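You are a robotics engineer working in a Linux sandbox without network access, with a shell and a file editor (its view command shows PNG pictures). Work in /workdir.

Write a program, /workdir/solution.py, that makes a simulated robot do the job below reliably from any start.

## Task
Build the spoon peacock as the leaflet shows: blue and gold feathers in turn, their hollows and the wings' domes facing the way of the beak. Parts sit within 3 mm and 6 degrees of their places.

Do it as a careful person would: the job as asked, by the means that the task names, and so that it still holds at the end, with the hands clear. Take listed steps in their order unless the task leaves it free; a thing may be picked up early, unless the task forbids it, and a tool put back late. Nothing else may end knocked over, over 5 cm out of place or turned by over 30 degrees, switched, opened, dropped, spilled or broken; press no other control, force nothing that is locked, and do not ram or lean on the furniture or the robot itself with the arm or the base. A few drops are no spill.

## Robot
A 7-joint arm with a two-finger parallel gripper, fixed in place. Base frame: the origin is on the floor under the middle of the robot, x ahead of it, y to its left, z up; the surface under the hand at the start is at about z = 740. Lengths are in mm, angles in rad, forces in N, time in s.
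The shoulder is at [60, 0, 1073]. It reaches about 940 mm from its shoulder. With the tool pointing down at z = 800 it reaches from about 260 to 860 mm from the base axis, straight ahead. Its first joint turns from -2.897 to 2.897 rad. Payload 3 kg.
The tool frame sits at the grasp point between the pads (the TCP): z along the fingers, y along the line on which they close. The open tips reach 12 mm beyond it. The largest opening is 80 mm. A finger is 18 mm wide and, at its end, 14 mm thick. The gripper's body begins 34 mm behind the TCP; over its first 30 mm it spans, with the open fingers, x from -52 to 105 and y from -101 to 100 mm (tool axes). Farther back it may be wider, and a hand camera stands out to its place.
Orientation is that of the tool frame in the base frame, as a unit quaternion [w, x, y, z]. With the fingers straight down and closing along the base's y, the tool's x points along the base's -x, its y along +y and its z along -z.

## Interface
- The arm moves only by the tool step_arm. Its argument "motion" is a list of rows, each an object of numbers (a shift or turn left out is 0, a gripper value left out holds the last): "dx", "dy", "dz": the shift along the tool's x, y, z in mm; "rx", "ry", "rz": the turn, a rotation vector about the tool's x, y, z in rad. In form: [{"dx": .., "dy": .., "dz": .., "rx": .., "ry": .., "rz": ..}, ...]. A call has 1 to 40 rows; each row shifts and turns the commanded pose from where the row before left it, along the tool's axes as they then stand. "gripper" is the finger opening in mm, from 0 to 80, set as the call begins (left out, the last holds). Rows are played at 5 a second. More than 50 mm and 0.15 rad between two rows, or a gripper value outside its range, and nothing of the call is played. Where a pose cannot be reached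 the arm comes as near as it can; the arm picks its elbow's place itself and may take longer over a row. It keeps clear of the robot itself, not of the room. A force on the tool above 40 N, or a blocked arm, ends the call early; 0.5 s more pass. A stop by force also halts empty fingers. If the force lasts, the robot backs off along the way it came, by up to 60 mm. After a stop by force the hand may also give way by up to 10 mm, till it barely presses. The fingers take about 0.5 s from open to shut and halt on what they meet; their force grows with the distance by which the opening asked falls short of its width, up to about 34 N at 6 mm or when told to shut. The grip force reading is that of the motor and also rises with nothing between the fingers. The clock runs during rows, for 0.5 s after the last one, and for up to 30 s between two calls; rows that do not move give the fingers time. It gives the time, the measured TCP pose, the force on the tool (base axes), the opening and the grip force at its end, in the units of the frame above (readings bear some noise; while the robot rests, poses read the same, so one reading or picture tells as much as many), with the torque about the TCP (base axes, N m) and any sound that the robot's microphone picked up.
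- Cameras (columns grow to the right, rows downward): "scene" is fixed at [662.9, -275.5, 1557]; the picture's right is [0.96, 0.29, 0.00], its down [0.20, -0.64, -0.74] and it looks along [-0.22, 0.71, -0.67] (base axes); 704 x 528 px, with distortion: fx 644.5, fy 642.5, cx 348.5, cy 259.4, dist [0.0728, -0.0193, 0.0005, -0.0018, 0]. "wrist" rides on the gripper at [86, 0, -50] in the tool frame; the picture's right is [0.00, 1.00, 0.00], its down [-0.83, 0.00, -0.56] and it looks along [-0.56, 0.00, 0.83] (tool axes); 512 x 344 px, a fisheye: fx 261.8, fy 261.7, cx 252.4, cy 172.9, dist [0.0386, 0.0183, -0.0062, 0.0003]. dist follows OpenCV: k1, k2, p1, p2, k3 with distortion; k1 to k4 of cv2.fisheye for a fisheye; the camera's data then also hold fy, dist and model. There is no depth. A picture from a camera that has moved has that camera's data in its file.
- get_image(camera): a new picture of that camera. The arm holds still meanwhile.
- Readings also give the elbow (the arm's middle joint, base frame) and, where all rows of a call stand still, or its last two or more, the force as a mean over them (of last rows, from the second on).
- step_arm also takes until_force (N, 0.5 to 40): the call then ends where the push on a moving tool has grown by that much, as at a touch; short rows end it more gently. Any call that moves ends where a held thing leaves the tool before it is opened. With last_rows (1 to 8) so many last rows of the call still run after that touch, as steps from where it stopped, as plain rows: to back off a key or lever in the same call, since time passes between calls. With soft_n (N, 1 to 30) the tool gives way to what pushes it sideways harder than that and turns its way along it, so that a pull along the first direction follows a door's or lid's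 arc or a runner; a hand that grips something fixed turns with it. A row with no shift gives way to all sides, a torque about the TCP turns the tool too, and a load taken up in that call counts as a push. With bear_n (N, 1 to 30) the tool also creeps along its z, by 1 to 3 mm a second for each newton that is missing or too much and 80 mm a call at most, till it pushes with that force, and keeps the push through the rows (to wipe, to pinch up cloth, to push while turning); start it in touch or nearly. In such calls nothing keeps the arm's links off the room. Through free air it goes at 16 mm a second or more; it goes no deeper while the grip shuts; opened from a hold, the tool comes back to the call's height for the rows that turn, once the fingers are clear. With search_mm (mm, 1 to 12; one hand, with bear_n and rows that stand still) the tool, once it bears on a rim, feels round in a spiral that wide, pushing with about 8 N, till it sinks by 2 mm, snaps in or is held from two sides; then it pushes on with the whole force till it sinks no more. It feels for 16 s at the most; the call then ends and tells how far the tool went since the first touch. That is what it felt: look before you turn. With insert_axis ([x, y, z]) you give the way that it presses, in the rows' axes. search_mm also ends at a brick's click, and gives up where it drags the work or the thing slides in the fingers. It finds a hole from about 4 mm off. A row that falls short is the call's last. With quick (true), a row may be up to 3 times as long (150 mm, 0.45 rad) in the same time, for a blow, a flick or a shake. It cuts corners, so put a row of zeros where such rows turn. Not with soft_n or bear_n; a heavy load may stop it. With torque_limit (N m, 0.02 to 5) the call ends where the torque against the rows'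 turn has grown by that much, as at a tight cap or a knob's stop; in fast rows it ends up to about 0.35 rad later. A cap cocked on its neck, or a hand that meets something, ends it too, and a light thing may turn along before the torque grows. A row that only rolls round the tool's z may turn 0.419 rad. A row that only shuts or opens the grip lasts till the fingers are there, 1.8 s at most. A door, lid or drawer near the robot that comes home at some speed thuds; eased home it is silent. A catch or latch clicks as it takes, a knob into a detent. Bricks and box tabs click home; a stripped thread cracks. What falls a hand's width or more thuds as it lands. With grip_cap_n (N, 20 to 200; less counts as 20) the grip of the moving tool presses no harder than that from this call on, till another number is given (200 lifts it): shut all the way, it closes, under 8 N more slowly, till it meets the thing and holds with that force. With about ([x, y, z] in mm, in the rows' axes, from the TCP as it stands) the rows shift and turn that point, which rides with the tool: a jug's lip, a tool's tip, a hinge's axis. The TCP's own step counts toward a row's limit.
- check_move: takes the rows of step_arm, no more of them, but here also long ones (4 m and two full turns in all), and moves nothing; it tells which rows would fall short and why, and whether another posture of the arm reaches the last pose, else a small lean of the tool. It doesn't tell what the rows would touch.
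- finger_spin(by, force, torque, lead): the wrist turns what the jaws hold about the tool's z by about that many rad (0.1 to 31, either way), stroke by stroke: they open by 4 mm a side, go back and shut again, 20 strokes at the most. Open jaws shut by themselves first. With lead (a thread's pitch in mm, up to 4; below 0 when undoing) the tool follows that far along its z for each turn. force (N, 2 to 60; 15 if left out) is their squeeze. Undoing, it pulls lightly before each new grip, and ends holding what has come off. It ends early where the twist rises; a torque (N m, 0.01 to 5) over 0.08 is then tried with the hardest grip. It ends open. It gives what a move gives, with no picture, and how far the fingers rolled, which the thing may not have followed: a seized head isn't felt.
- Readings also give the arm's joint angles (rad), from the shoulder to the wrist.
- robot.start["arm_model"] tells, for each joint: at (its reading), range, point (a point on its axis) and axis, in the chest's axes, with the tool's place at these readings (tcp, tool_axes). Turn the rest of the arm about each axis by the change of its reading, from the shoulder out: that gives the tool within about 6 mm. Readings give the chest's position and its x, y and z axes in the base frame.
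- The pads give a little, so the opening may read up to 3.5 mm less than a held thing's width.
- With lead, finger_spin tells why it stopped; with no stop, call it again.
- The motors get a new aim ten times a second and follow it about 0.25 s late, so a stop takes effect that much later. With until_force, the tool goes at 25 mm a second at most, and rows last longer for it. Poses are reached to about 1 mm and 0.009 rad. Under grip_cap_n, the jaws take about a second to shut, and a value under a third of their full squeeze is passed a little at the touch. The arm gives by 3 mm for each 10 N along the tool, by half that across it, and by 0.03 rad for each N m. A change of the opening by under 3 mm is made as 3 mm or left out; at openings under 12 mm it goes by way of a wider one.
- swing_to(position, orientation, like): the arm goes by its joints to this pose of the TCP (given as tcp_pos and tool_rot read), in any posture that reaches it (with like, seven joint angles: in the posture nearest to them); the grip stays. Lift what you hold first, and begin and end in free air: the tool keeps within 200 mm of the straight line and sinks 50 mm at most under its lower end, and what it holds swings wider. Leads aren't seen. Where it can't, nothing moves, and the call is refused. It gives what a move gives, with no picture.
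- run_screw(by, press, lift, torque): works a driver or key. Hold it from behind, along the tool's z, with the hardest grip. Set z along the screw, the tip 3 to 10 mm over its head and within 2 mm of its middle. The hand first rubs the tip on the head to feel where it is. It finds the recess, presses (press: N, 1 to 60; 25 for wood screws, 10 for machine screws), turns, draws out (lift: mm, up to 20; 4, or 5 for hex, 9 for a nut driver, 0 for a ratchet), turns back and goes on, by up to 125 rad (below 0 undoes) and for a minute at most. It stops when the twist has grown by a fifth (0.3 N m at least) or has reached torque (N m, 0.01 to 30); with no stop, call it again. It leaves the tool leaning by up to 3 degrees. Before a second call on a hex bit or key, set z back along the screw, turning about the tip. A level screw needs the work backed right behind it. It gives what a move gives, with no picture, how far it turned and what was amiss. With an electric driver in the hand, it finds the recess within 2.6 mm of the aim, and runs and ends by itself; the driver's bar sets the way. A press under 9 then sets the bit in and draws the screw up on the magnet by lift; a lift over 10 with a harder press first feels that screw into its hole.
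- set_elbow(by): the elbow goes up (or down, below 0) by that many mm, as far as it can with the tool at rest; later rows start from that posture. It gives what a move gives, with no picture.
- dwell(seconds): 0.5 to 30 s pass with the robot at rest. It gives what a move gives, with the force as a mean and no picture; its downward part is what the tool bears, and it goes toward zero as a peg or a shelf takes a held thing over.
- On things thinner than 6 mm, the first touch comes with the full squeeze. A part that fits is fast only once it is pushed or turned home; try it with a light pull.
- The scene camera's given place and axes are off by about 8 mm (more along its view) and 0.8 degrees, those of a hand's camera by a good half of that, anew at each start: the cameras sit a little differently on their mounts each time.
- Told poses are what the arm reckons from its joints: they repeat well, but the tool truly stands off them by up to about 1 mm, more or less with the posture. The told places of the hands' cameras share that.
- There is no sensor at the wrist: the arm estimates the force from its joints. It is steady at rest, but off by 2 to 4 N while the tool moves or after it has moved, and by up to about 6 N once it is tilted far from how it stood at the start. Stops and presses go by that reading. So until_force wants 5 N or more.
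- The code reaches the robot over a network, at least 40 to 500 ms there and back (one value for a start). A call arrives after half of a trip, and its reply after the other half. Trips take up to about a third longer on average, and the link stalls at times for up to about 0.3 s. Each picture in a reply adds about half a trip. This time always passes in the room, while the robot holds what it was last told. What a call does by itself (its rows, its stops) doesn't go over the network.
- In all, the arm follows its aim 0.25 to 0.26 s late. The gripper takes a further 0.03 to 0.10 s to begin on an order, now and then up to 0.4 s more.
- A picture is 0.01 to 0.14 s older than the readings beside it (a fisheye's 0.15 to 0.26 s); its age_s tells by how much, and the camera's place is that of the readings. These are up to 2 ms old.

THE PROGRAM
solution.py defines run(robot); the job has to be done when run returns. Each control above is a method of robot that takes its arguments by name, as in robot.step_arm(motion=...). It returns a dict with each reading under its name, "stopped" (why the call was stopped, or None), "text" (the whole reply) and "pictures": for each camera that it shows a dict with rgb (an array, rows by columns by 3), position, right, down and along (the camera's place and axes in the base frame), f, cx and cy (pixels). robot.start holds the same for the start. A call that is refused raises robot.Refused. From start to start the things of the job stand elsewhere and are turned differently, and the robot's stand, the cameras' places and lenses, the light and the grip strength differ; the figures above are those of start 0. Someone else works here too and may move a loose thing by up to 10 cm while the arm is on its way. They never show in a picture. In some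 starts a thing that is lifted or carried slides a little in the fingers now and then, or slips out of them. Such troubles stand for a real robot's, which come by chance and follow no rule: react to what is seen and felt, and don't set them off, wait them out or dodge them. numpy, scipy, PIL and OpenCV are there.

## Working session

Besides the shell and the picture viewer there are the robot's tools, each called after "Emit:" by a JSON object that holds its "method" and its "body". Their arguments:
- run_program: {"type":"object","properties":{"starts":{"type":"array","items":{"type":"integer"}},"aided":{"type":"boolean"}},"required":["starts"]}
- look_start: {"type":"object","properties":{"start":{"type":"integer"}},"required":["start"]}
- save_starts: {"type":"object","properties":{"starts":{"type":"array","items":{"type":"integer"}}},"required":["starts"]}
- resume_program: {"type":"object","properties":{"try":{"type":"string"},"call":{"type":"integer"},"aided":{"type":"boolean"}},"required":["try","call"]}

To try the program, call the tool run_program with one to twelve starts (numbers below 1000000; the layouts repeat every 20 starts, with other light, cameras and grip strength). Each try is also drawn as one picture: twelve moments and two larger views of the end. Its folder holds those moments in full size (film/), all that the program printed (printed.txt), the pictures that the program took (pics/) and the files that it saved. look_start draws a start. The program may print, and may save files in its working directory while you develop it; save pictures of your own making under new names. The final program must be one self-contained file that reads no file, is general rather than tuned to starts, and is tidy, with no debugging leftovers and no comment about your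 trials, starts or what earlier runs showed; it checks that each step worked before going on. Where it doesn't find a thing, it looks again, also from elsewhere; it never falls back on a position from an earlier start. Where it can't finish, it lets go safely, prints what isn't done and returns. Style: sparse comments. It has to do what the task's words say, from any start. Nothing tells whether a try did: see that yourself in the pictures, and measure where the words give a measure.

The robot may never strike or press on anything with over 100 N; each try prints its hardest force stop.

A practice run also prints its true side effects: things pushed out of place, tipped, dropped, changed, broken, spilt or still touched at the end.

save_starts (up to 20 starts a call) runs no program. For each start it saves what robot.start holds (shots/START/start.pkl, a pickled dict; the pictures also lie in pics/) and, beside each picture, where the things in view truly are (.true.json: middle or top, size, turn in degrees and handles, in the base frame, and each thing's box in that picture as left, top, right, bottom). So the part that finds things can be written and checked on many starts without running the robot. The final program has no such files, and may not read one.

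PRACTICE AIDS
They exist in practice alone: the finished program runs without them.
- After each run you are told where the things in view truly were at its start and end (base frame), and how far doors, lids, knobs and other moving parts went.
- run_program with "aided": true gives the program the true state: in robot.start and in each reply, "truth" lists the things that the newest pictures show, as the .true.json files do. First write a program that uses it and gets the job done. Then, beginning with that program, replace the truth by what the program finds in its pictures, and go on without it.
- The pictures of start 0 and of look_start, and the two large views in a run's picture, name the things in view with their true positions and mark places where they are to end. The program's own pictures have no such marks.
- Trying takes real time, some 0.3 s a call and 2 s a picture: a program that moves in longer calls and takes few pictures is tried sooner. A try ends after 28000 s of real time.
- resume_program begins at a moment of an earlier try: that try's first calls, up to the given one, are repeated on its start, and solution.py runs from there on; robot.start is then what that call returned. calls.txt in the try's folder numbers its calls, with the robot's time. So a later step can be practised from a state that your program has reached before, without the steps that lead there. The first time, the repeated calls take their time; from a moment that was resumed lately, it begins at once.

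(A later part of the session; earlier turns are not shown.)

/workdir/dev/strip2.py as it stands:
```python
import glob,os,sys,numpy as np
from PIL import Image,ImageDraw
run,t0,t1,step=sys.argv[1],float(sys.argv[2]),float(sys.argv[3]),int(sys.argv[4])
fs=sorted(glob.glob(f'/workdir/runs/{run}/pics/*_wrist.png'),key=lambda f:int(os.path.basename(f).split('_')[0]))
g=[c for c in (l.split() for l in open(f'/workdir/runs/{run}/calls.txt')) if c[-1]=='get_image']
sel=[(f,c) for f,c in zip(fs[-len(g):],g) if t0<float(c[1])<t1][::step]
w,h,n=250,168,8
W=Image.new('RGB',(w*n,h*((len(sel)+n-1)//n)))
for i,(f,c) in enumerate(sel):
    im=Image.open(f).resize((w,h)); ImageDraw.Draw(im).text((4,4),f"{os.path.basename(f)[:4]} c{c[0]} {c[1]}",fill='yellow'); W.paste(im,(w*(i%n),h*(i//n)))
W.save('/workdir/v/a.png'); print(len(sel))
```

View /workdir/v/a519.png

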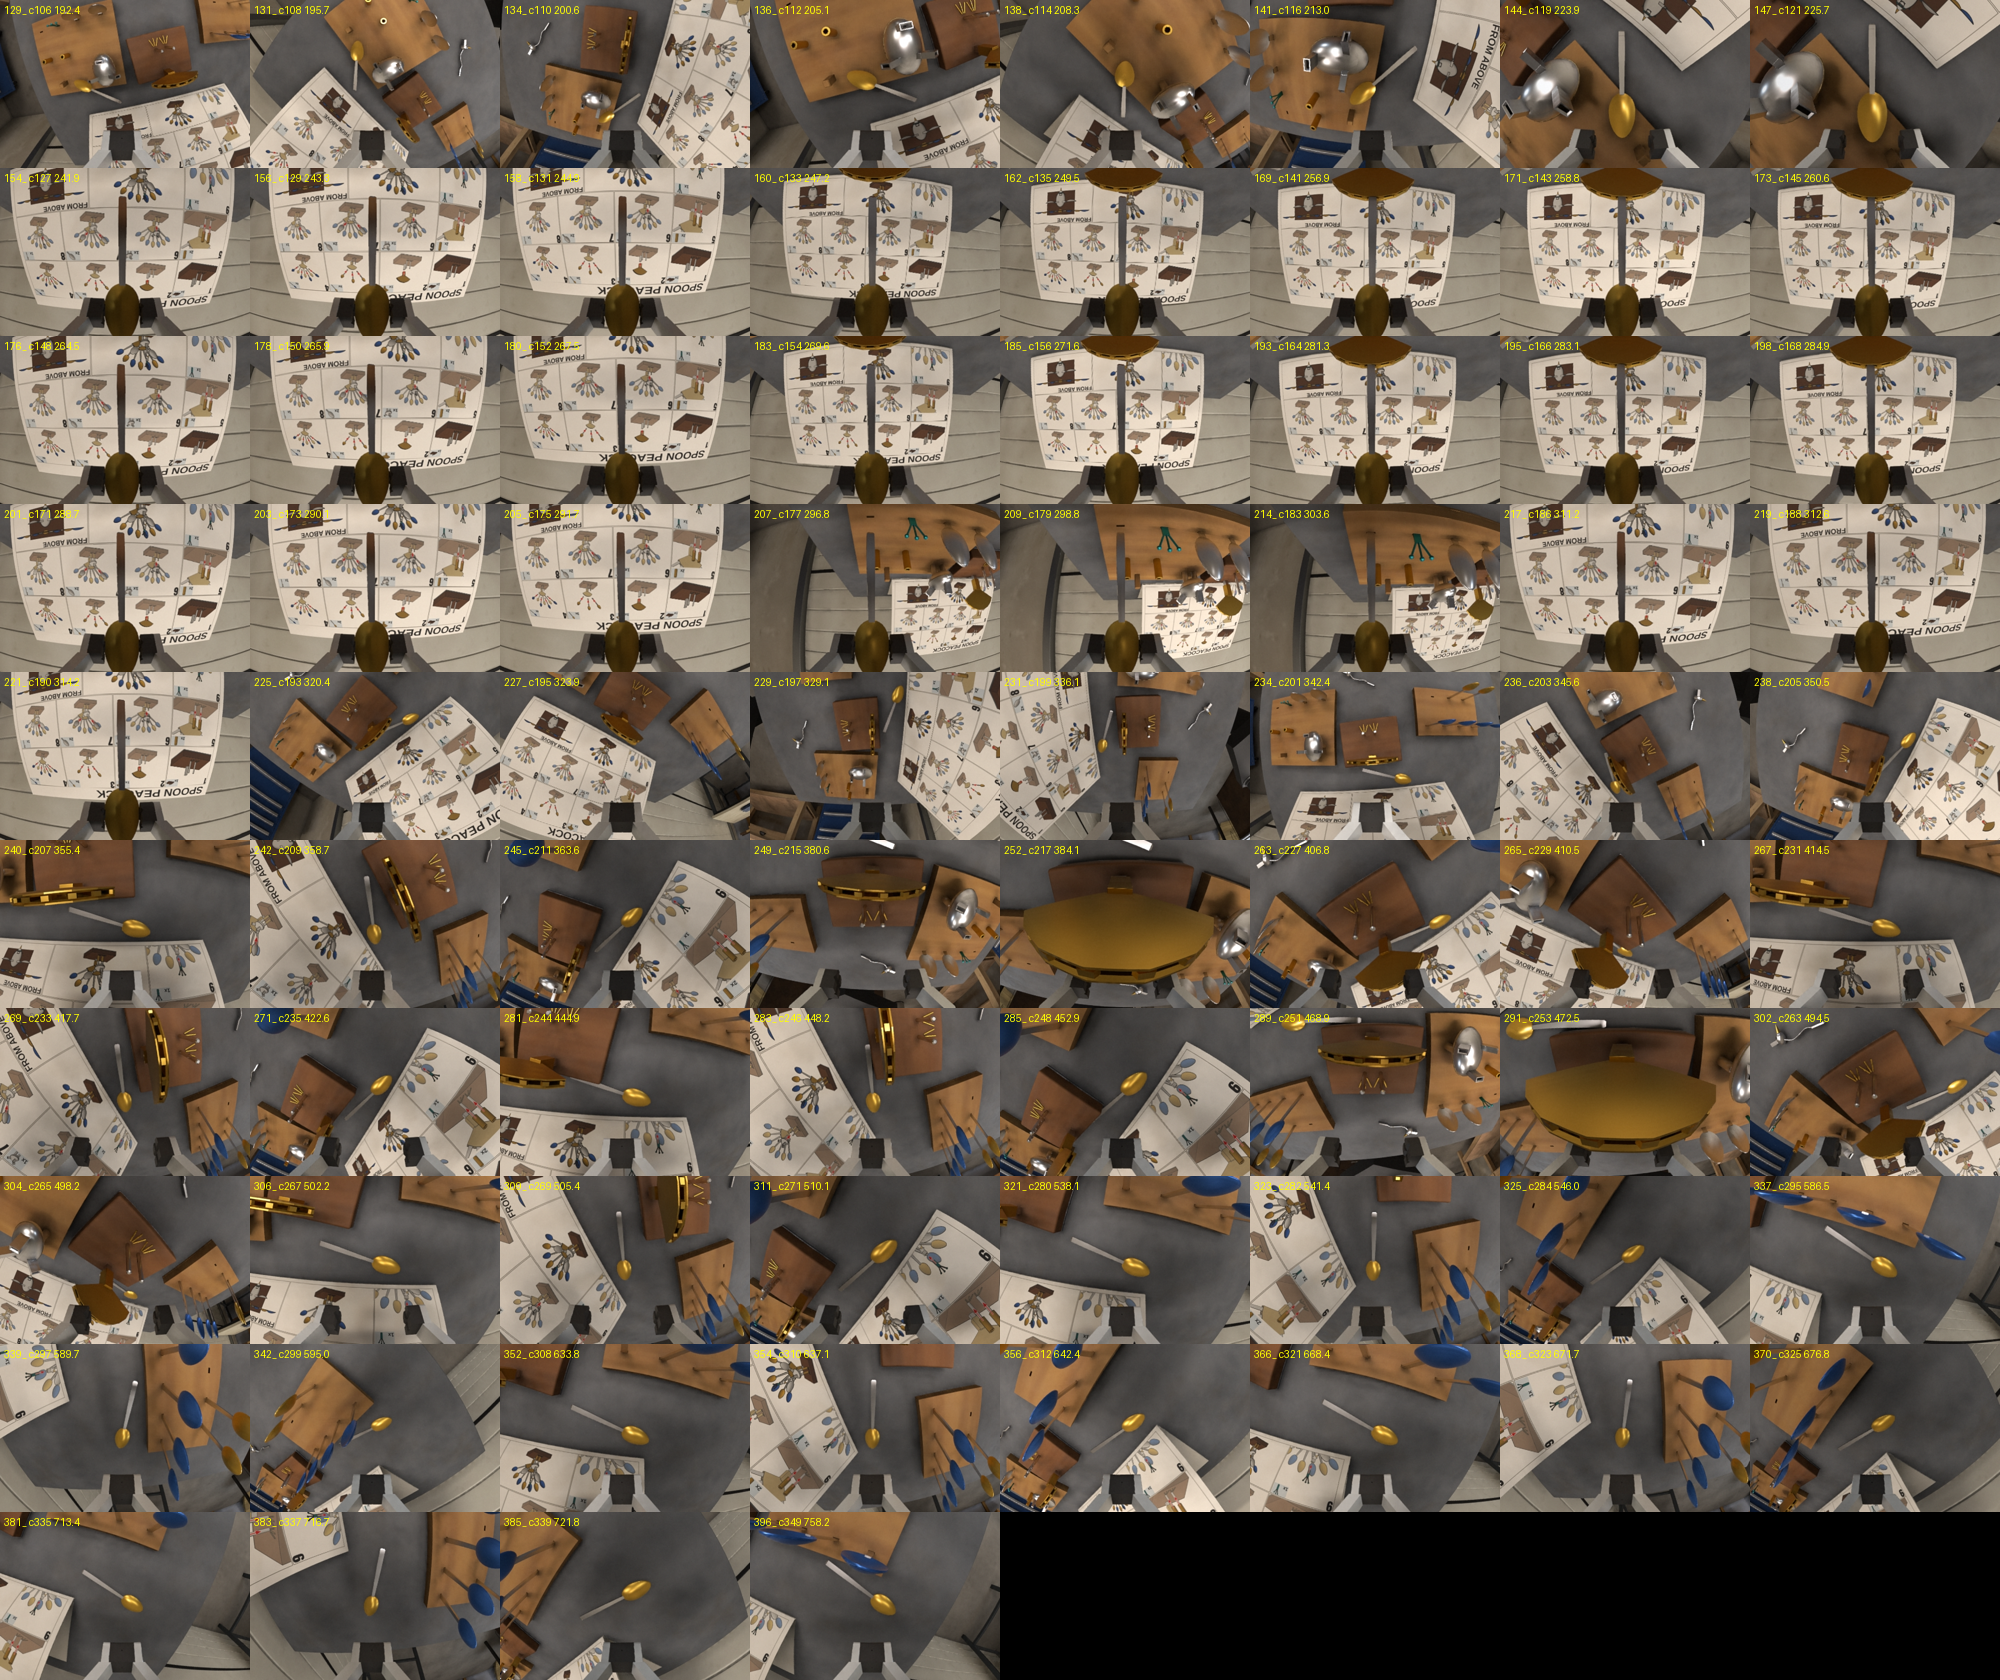

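View /workdir/v/b519.png

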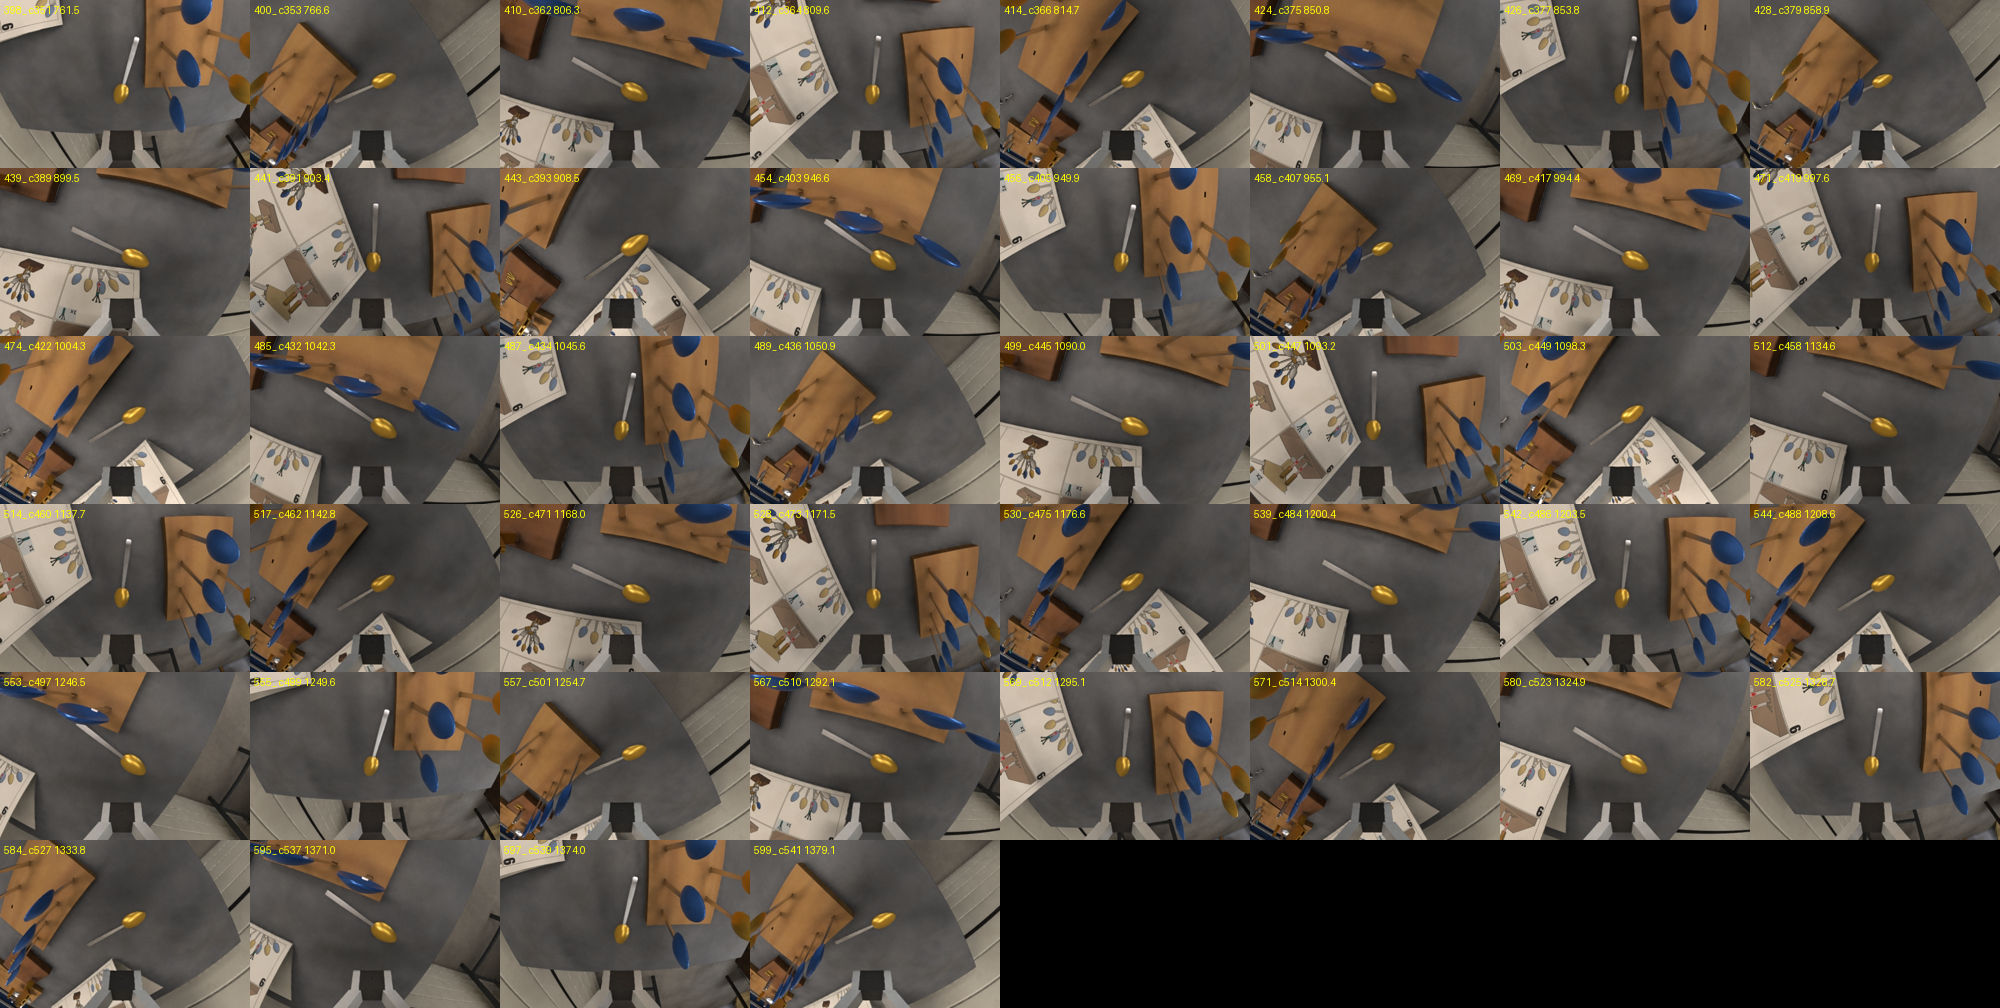

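```bash
cd /workdir/dev; cat sim.py simdrop.py t58.py t59.py all.sh; cat fake.py
```

```text
"""Offline kinematic stand-in: perfect eye, min-norm arm."""
from t9 import *
import traceback, collections
class Fake:
    def __init__(s):
        s.start=start; s.chain=Chain(start); s.q=np.array(start['joint angles']); s.open=80.; s.t=0.; s.width=0; s.calls=0
        s.cmd=s.chain.forward(s.q[None])[0][0]; s.short=0; s.gap=(99,''); s.job=None
    def read(s,text=''):
        P=s.cmd; x,y,z,w=Rotation.from_matrix(P[:3,:3]).as_quat()
        return {'time':s.t,'tcp_pos':P[:3,3].tolist(),'tool_rot':[w,x,y,z],'force':[0,0,0],'opening':s.open,'joint angles':s.q.tolist(),'stopped':None,'text':text}
    def step_arm(s,motion,gripper=None,until_force=None):
        s.calls+=1; s.t+=0.8+0.2*len(motion); assert 1<=len(motion)<=40
        if gripper is not None: assert 0<=gripper<=80; s.open=max(gripper,s.width if gripper==0 else 0)
        a=s.job.arm; cloud=s.job.room.cloud(a.carried()); load=a.load()
        for r in motion:
            d=np.array([r[k] for k in ('dx','dy','dz')]); w=np.array([r[k] for k in ('rx','ry','rz')])
            assert np.linalg.norm(d)<=50 and np.linalg.norm(w)<=0.15,(d,w)
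            goal=s.cmd@shift(*d)@turn(w); L=line(s.cmd,goal,10,3); q=s.chain.follow(s.q,np.array(L+[goal]*4))
            if q is None or np.linalg.norm((s.chain.forward(q[-1:])[0][0]-goal)[:3,3])>3:
                s.short+=1; s.log('SHORT',s.q); return s.read('out of reach')
            s.q,s.cmd=q[-1],goal
            if s.watch:
                g=s.job.room.clearance([goal],s.open,cloud,s.chain.balls(q[-1:]),load)[0]
                if g<s.gap[0]: s.gap=(g,s.doing)
        return s.read()
    def set_elbow(s,by):
        s.calls+=1; s.t+=1; s.q=s.chain.solve(s.cmd[None],s.q)[0][0]; return s.read()
def make(n,verbose=False):
    w=world(n); rb=Fake(); rb.start=dict(start,**{k:v for k,v in rb.read().items()}); j=Job(rb); rb.job=j; rb.watch=False; rb.doing=''; j.rb=rb
    j.row=[]; rb.log=lambda *x:(j.row.append(x[0]),verbose and print(*x))
    j.true={}; j.looks=0
    def look(): j.looks+=1; p=R(); p.rgb=start['pictures']['wrist']['rgb']; p.lens=start['pictures']['wrist']; return p
    j.eye.look=look; j.eye.score=lambda *x:0.9; j.eye.fit=lambda P,sl,*a,**k:[0.9]*len(sl)
    def survey():
        j.surveys+=1; j.sweep(((520,-24,(-45,-15,15,45)),(700,-10,(-32,0,32))))
        if j.plinth not in j.room.things:
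            for t,u in zip((j.block,j.rack,j.plinth,j.leaflet),(w.block,w.rack,w.plinth,w.leaflet)): t.pose=u.pose; j.room.things+=j.group(t)
            j.neck.pose=w.neck.pose; j.calibrate()
            j.room.stakes=[c for b in (j.block,j.rack,j.plinth) for c in apply(b.pose,b.shape.corners[:8])]+list(apply(j.leaflet.pose,[(-210,0,0),(210,0,0)]))
        return []
    j.survey=survey
    def find(part,pictures):
        part.pose=j.true.pop(part,part.pose); j.look_at(apply(part.pose,part.shape.middle),200,((0,-30),(50,-10),(-50,-10))); part.lie(j.room); j.room.things.append(part)
    j.find=find
    take=j.take
    def take2(t,g):
        rb.width=g.width-.5; rb.doing=t.name; j.row.append(t.name.split()[-1][:2]+(str(t.grips.index(g)) if hasattr(t,'grips') else '')); take(t,g)
    j.take=take2
    travel=j.arm.travel
    def travel2(g):
        rb.watch=True
        try: travel(g)
        finally: rb.watch=False
    j.arm.travel=travel2
    rake=j.rake
    def rake2(p): j.row.append('RAKE'); rb.width=0; rake(p); p.pose=j.room.settled(p.shape,p.pose,20)
    j.rake=rake2
    lg=j.let_go
    def let_go(p,pl):
        if pl is not p.seat: j.row[-1]+='>'+(pl.owner.name[0] if pl.owner else 'T')
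        lg(p,pl)
    j.let_go=let_go
    attempt=j.attempt
    def attempt2(step,*x,**k):
        def step2(*x):
            try: step(*x)
            except Trouble as e:
                j.row.append('!'+str(e)[:22]+'@'+[f.name for f in traceback.extract_tb(e.__traceback__) if f.name not in('g','step2','travel','travel2','find','__init__')][-1]+'!'); raise
        return attempt(step2,*x,**k)
    j.attempt=attempt2
    return j
if __name__=='__main__':
    import io,contextlib
    for n in map(int,sys.argv[1:]):
        j=make(n); t0=time.time()
        with contextlib.redirect_stdout(io.StringIO()): j.build(); j.finish()
        P=j.plinth.pose
        print(n,'seated',sum(j.seated(p) for p in j.parts),f'r{np.hypot(*P[:2,3]):.0f} mv{np.linalg.norm((P-W[n]["plinth"])[:2,3]):.0f} t{j.rb.t:.0f} c{j.rb.calls} p{j.looks} cpu{time.time()-t0:.0f} gap {j.rb.gap[0]:.1f} {j.rb.gap[1]} |',*j.row,flush=True)
from sim import *
import io,contextlib,os
def trial(n,kind,seed):
    rnd=np.random.default_rng(seed); j=make(n); w=world(n)
    if n not in cache:
        with contextlib.redirect_stdout(io.StringIO()): j.attempt(j.set_plinth); j.attempt(j.park,j.neck); j.take_stock()
        cache[n]=(j.plinth.pose,j.neck.pose)
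    j=make(n); j.survey(); j.plinth.pose,j.neck.pose=cache[n]; j.neck.lie(j.room); j.room.things.append(j.neck); j.stale=False; j.eye.doubt=0; j.order_feathers()
    part=rnd.choice([p for p in j.parts if p.kind==kind])
    for p in j.parts[:j.parts.index(part)]: p.stand(p.seat)
    a,b=part.pose[:2,3],part.seat.pose[:2,3]; j.room.things.remove(part); cloud=cKDTree(j.room.cloud()); part.rest_on(None)
    while True:
        spot=a+(b-a)*rnd.uniform()+rnd.normal(size=2)*55
        pose=shift(*spot,760)@rz(rnd.uniform(0,360))@RESTS[kind][int(os.environ.get('REST',rnd.integers(len(RESTS[kind]))))]@shift(*-part.shape.middle)
        pose=j.room.settled(part.shape,pose,36); pts=apply(pose,part.shape.skin)
        if cloud.query(pts+(0,0,8))[0].min()>5 and j.room.outside(spot)<40 and (apply(inv(j.leaflet.pose),pts)[:,1].max()<0): break
    part.pose=pose; j.row.clear(); failures=0
    with contextlib.redirect_stdout(io.StringIO()):
        for k in range(STEPS):
            if j.seated(part): break
            held=j.arm.held; worked=j.attempt(j.advance,part,failures); failures=0 if worked else 1 if j.arm.held is not held else failures+1
    row=[x for k,x in enumerate(j.row) if not k or x!=j.row[k-1]]
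    return j,part,pose,row
cache={}; STEPS=12
if __name__=='__main__':
  for n in map(int,sys.argv[3:]):
    for kind in sys.argv[1].split(','):
        seed=n*100+int(sys.argv[2]); j,part,pose,row=trial(n,kind,seed+len(kind))
        c=apply(pose,part.shape.middle)
        print(n,kind[:2],round(pose[2,1]),round(part.seat.local[0,3]),'ok ' if j.seated(part) else 'BAD',apply(inv(j.plinth.pose),c).round().astype(int),*row[:9],flush=True)
from simdrop import *
from shots import plan_view
from why import explain
def case(a,steps=0):
    n,kind,s=a.split(':'); n=int(n); import simdrop
    simdrop.STEPS=steps
    j,part,pose,row=trial(n,kind,n*100+int(s)+len(kind)); print(a,row)
    if not steps: part.pose=pose; part.lie(j.room)
    if part not in j.room.things: j.room.things.append(part)
    return j,part
if __name__=='__main__':
  ims=[]
  for a in sys.argv[1:]:
    j,part=case(a); pose=part.pose
    print('here',j.rate_at(part).round(2),'r',np.hypot(*pose[:2,3]).round(),'up',pose[2,:3])
    im=plan_view(j,extra=[apply(pose,part.shape.skin)],scale=.8); ims.append(cv2.resize(im,(640,480)))
    if part.kind=='tube' and pose[2,2]>.9: explain(j,part,None,range(3,20,4))
  cv2.imwrite('../v/a.png',np.vstack([np.hstack((ims+ims[:1])[k:k+2]) for k in range(0,len(ims),2)]))
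from sim import *
room=Room(740.)
P=make_parts(S,*[Thing(n,S[n]) for n in('block','rack','plinth')]); part=next(p for p in P if p.kind==sys.argv[1])
n=len(make_grips(part.kind))
def bed(rest):
    return room.settled(part.shape,shift(600,0,800)@rest,12)
for i,rest in enumerate(RESTS[part.kind]):
    part.parent=None; part.pose=bed(rest); part.lie(room); out=[]
    for g in part.grips[n:]:
        T=part.pose@g.pose
        ok=[k for k,r in enumerate(RESTS[part.kind]) if k!=i and room.clearance([raised(bed(r),3)@g.pose],g.opening,np.zeros((1,3)))[0]>.3]
        if room.clearance([T],g.opening,np.zeros((1,3)))[0]>.3: out.append(f'p{g.cost*2:.0f}w{g.width:.0f}l{np.degrees(np.arccos(-T[2,2])):.0f}>'+''.join(map(str,ok)))
    print(i,part.pose[2,:3].round(2),*out)
cd /workdir; python build.py; cd dev; export OMP_NUM_THREADS=1 OPENBLAS_NUM_THREADS=1
(timeout 560 python $1 0 2 4 6 8 10 12 14 16 18 >a.txt 2>&1 & timeout 560 python $1 1 3 5 7 9 11 13 15 17 19 > b.txt 2>&1; wait); cat a.txt b.txt
from lay import *
import time
np.set_printoptions(precision=2,suppress=True,linewidth=200)
S=make_shapes()
LYING=shift(z=4)@RESTS['neck'][0]
class R: pass
def setup(start):
    r=R(); r.start=start; room=Room(740.); arm=Arm(r,room); eye=Eye(r,arm,room); return room,arm,eye
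def furnish():
    T={}
    def add(n,shape,parent=None,local=EYE): T[n]=Thing(n,S[shape],T.get(parent),local)
    for n in ('block','rack','plinth','leaflet','neck'): add(n,n)
    add('fan','fan','block',shift(45,70,50)); add('body','body','block',shift(-65,50,20)); add('crest','crest','block',shift(30,-70,4)@rx(1.5))
    for k,x in enumerate((20,70)): add(f'tube{k}','tube','block',shift(x,5,20))
    for k,x in enumerate((-75,-20)): add(f'wing{k}','wing','block',shift(x,-70,4)@rx(2.5))
    for k,x in enumerate((-50,0,50)): add(f'gold{k}','feather','rack',shift(x,-40.4,4)@rx(-3.15))
    for k,x in enumerate((-75,-25,25,75)): add(f'blue{k}','feather','rack',shift(x,39.6,4)@rx(-3.15))
    return T
def true_poses(truth):
    g=lambda n:[t for t in truth if t['name']==n]
    out={}
    if g('peacock plinth'): t=g('peacock plinth')[0]; out['plinth']=shift(*t['centre'][:2],740)@rz(t['yaw'])
    if len(g('leg tube'))==2:
        out['block']=shift(*np.mean([t['centre'][:2] for t in g('leg tube')],0),740)@rz(g('peacock body')[0]['yaw'])@shift(-45,-5)
    if len(g('blue feather'))==4:
        out['rack']=shift(*np.mean([t['centre'][:2] for t in g('blue feather')],0),740)@rz(g('blue feather')[0]['yaw'])@shift(0,-45)
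    if g('peacock neck'): t=g('peacock neck')[0]; out['neck']=shift(*t['centre'])@rz(t['yaw'])
    return out
def draw(eye,p,things,k=2,gain=1.):
    im=cv2.resize(np.clip(p.rgb[...,::-1]*gain,0,255).astype(np.uint8),None,fx=k,fy=k,interpolation=cv2.INTER_CUBIC)
    for t in things:
        s=Sighting(eye,p,t)
        for u,v in (s.pixels+.5)*k: im[int(v):int(v)+2,int(u):int(u)+2]=(0,255,0)
    return im
def sheet(ims,cols,path):
    ims=list(ims)
    while len(ims)%cols: ims.append(np.zeros_like(ims[0]))
    cv2.imwrite(path,np.vstack([np.hstack(ims[k:k+cols]) for k in range(0,len(ims),cols)]))
def label(im,t):
    im=np.ascontiguousarray(im); cv2.putText(im,str(t),(3,14),0,0.45,(0,255,255),1,cv2.LINE_AA); return im
def lookat(start):
    c=start['pictures']['scene']; return c['position']+c['along']*(740-c['position'][2])/c['along'][2]
```

```bash
cd /workdir; python dev/strip2.py 040_start509 1000 1500 1; sed -n 1,200p src/c_arm.py
```

```text
71


# ---------------------------------------------------------------- arm

BOARDS = ("block", "rack", "plinth")
SHUT = 0.3


def hand_boxes(opening):
    """Lower and upper corners of boxes round the hand, in the tool frame."""
    h = opening / 2
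    boxes = [((-20, -103, -64), (20, 103, -34)), ((-31, -104, -122), (31, 104, -64)),
             ((-53, -18, -81), (-20, 18, -41)), ((75, -16, -84), (114, 16, -41)), ((20, -8, -104), (90, 8, -62)),
             ((-47, -92, -160), (47, 47, -105))]
    for near, far, low, high in ((h, h + 14.5, -8, 12), (h + 4, h + 20, -15, -8), (h + 10, h + 27, -34, -15)):
        boxes += [((-9.5, near, low), (9.5, far, high)), ((-9.5, -far, low), (9.5, -near, high))]
    return np.array(boxes, float)


class Chain:
    """Kinematics of the arm, for many postures at once."""

    def __init__(self, start):
        model, chest = start["arm_model"], np.array(start["chest position"])
        self.zero = np.array(model["at"])
        self.low, self.high = np.array(model["range"]).T
        self.points, self.axes = np.array(model["point"]) + chest, unit(model["axis"])
        axes = Rotation.from_matrix(np.array(model["tool_axes"]).T).as_matrix()
        self.tool = frame(axes, np.array(model["tcp"]) + chest)

    def forward(self, q):
        pose = np.tile(EYE, (len(q), 1, 1))
        axes, points = [], []
        for angle, axis, point in zip((q - self.zero).T, self.axes, self.points):
            axes.append(pose[:, :3, :3] @ axis)
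            points.append(pose[:, :3, :3] @ point + pose[:, :3, 3])
            cross = np.cross(np.eye(3), axis)
            step = np.tile(EYE, (len(q), 1, 1))
            step[:, :3, :3] += np.sin(angle)[:, None, None] * cross + (1 - np.cos(angle))[:, None, None] * cross @ cross
            step[:, :3, 3] = point - step[:, :3, :3] @ point
            pose = pose @ step
        return pose @ self.tool, np.stack(axes, 1), np.stack(points, 1)

    def balls(self, q):
        """Centres and radii of balls round the forearm and the wrist."""
        pose, axes, points = self.forward(q)
        centres = [points[:, 5] + side * axes[:, 5] - back * axes[:, 4]
                   for side, back in ((0, 0), (80, 0), (95, 80), (65, 160), (0, 220), (0, 300))]
        centres += [pose[:, :3, 3] - back * pose[:, :3, 2] for back in (185, 235)]
        return np.dstack([np.stack(centres, 1), np.tile((62, 60, 48, 55, 68, 70, 62, 60), (len(q), 1))])

    def step(self, q, goals, wish):
        """The least step of the joints toward the goals, and how far off these were."""
        pose, axes, points = self.forward(q)
        error = np.c_[(goals - pose)[:, :3, 3] / 300, rotvec(goals[:, :3, :3] @ pose[:, :3, :3].transpose(0, 2, 1))]
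        jac = np.concatenate([np.cross(axes, pose[:, None, :3, 3] - points) / 300, axes], 2)
        inverse = jac @ np.linalg.inv(jac.transpose(0, 2, 1) @ jac + 1e-3 * np.eye(6))
        step = wish + (inverse @ (error[..., None] - jac.transpose(0, 2, 1) @ wish[..., None]))[..., 0]
        step /= np.maximum(1, np.abs(step).max(1, keepdims=True) / 0.4)
        return np.clip(q + step, self.low, self.high), np.linalg.norm(error, axis=1)

    def strain(self, q):
        return (2 * q - self.low - self.high) / (self.high - self.low)

    def room(self, q):
        return np.minimum(np.minimum(q - self.low, self.high - q).min(1), q[:, 3] - 0.5)

    def solve(self, goals, seeds):
        """Elbow-up postures near the seeds, and how much room each leaves (below 0: out of reach)."""
        q = np.array(np.broadcast_to(seeds, (len(goals), 7)))
        for iteration in range(30):
            q, error = self.step(q, goals, -(self.strain(q) ** 9 + 0.5 * q * np.eye(7)[2]) * (iteration < 24))
        room = np.min([self.room(q), 2 * np.hypot(q[:, 5], q[:, 4] / 8), 1.4 - np.abs(q[:, 2])], axis=0)
        return q, np.where(error < 0.004, room, -1)

    def follow(self, q, poses):
        """The postures that the arm takes along closely spaced poses; None if it would fall short."""
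        postures = [np.array([q])]
        for pose in poses:
            q, error = self.step(postures[-1], pose[None], -0.4 * self.strain(postures[-1]) ** 31)
            if error[0] > 0.2:
                return None
            postures.append(q)
        return np.vstack(postures[1:])

    def postures(self, goals):
        """The roomiest posture for each goal."""
        goals = np.tile(goals, (2, 1, 1))
        azimuth = np.arctan2(goals[:, 1, 3], goals[:, 0, 3] - self.points[0, 0])
        roll = (azimuth + np.pi - np.arctan2(goals[:, 1, 0], goals[:, 0, 0])) % (2 * np.pi)
        seeds = np.tile([0, 0.2, 0, 2.0, 0, 0.9, 0], (len(goals), 1))
        seeds[:, 0], seeds[:, 6] = azimuth, roll - np.repeat([0, 2 * np.pi], len(goals) // 2)
        q, room = self.solve(goals, np.clip(seeds, self.low, self.high))
        q, room = q.reshape(2, -1, 7), room.reshape(2, -1)
        best = (np.minimum(room, 0.6) - 0.2 * np.abs(q[..., 2]) * (room > 0)).argmax(0), np.arange(room.shape[1])
        return q[best], room[best]


class Room:
    """What stands on the table."""

    def __init__(self, table):
        self.table, self.things, self.stakes = table, [], []

    def cloud(self, skip=()):
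        clouds = [apply(t.pose, t.shape.skin) for t in self.things if t not in skip]
        return np.vstack(clouds + [np.zeros((1, 3))])

    def outside(self, spots):
        """How far the spots are outside of the stretch of table on which the boards and the leaflet have stood."""
        planes = ConvexHull(np.array(self.stakes)[:, :2]).equations
        return (spots[..., :2] @ planes[:, :2].T + planes[:, 2]).max(-1)

    def ground(self, points):
        """Height of the table or the board under each point."""
        heights = np.full(points.shape[:-1], self.table)
        for board in self.things:
            if board.name in BOARDS:
                size = board.shape.corners[:8].max(0)
                heights[(np.abs(apply(inv(board.pose), points)[..., :2]) < size[:2]).all(-1)] = self.table + size[2]
        return heights

    def settled(self, shape, pose, reach=24):
        """The pose after it has tipped and sunk until its middle lies lowest."""
        tilts = np.radians(np.mgrid[-1:1.01:0.08, -1:1.01:0.08, :1].reshape(3, -1).T * reach)
        for tilts in (tilts, tilts / 10):
            middle = apply(pose, shape.middle)
            points = apply(pose, np.vstack([shape.corners, shape.skin[::3]]))
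            points = (points - middle) @ Rotation.from_rotvec(-tilts).as_matrix() + middle
            lifts = (self.ground(points) - points[..., 2]).max(1)
            best = (lifts + 20 * (tilts ** 2).sum(1)).argmin()
            pose = shift(*middle + (0, 0, lifts[best])) @ turn(tilts[best]) @ shift(*-middle) @ pose
        return pose

    def clearance(self, poses, opening, cloud, balls=None, load=()):
        """Per pose, the least gap from the hand, the forearm and the load to the cloud and the table."""
        boxes = np.array([*hand_boxes(opening), *load])
        middle, half = boxes.mean(1), (boxes[:, 1] - boxes[:, 0]) / 2
        cloud, gaps = np.ascontiguousarray(cloud.T), []

        def within(points, low, high):
            return points[:, ((points > low[:, None]) & (points < high[:, None])).all(0)]

        for k, pose in enumerate(poses):
            gap = (apply(pose, middle)[:, 2] - half @ np.abs(pose[2, :3])).min() - self.table
            near = within(pose[:3, :3].T @ (cloud - pose[:3, 3:]), boxes.min((0, 1)) - 30, boxes.max((0, 1)) + 30)
            squares = sum(np.maximum(np.abs(near[i] - middle[:, i, None]) - half[:, i, None], 0) ** 2 for i in range(3))
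            gap = min(gap, np.sqrt(squares.min(initial=900)))
            if balls is not None:
                centres, radii = balls[k, :, :3], balls[k, :, 3]
                near = within(cloud, centres.min(0) - 100, centres.max(0) + 100)
                reach = np.sqrt(sum((near[i] - centres[:, i, None]) ** 2 for i in range(3)).min(1, initial=1e4))
                gap = min(gap, (np.minimum(reach, centres[:, 2] - self.table) - radii).min())
            gaps.append(gap)
        return np.array(gaps)


class Router:
    """Finds a clear way for the arm: out into the open at both ends, and across by the joints."""

    def __init__(self, arm, goal):
        self.chain, self.room, self.opening = arm.chain, arm.room, arm.opening
        self.cloud, self.load = arm.room.cloud(arm.carried()), arm.load()
        (q_goal,), (spare,) = self.chain.postures([goal])
        if spare < 0.02:
            raise NoWay("a pose is out of reach")
        self.ends, self.postures = np.array([arm.aim, goal]), np.array([arm.reading["joint angles"], q_goal])
        self.gaps = self.clearance(self.ends, self.postures).clip(None, 22)
        self.spare = min(0.1, self.chain.room(self.postures).min() - 0.04)
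        self.random, self.care = np.random.default_rng(int(10 * arm.reading["time"])), 1.0

    def clearance(self, poses, q):
        return self.room.clearance(poses, self.opening, self.cloud, self.chain.balls(q), self.load)

    def clear(self, poses, q):
        """Whether the gaps are wide enough: they have to grow with the distance from the ends."""
        if q is None or self.chain.room(q).min() < min(self.spare, self.spare * self.care):
            return False
        away = np.linalg.norm((poses[:, None] - self.ends)[:, :, :2] * (100, 100, 100, 1), axis=(2, 3))
        wanted = (self.gaps - 0.3 * np.abs(self.gaps) - 0.3 + 0.15 * away).min(1).clip(None, 25)
        wanted = np.minimum(wanted, self.care * wanted)
        return all((self.clearance(poses[k::4], q[k::4]) >= wanted[k::4]).all() for k in range(min(4, len(q))))

    def leave(self, way, q, tidy):
        """Adds a step toward the open to the way; returns the posture there."""
        last = way[-1]
        inward = np.clip(560 - np.hypot(*last[:2, 3]), -40, 40) * unit(last[:3, 3] * (1, 1, 0))
        steps = [shift(*inward) @ raised(last, 35), raised(last, 40), last @ shift(z=-40)] * tidy
        steps += [shift(*inward / 4) @ raised(last, 15) @ twist(self.random.normal(size=6) * np.repeat([28, 7], 3))
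                  for _ in range(10)]
        for step in steps:
            poses = np.array(line(last, step, 10, 3))
            postures = self.chain.follow(q, poses)
            if self.clear(poses, postures):
                way.append(step)
                return postures[-1]
        return q

    def find(self):
        """The poses of the way, closely spaced."""
```

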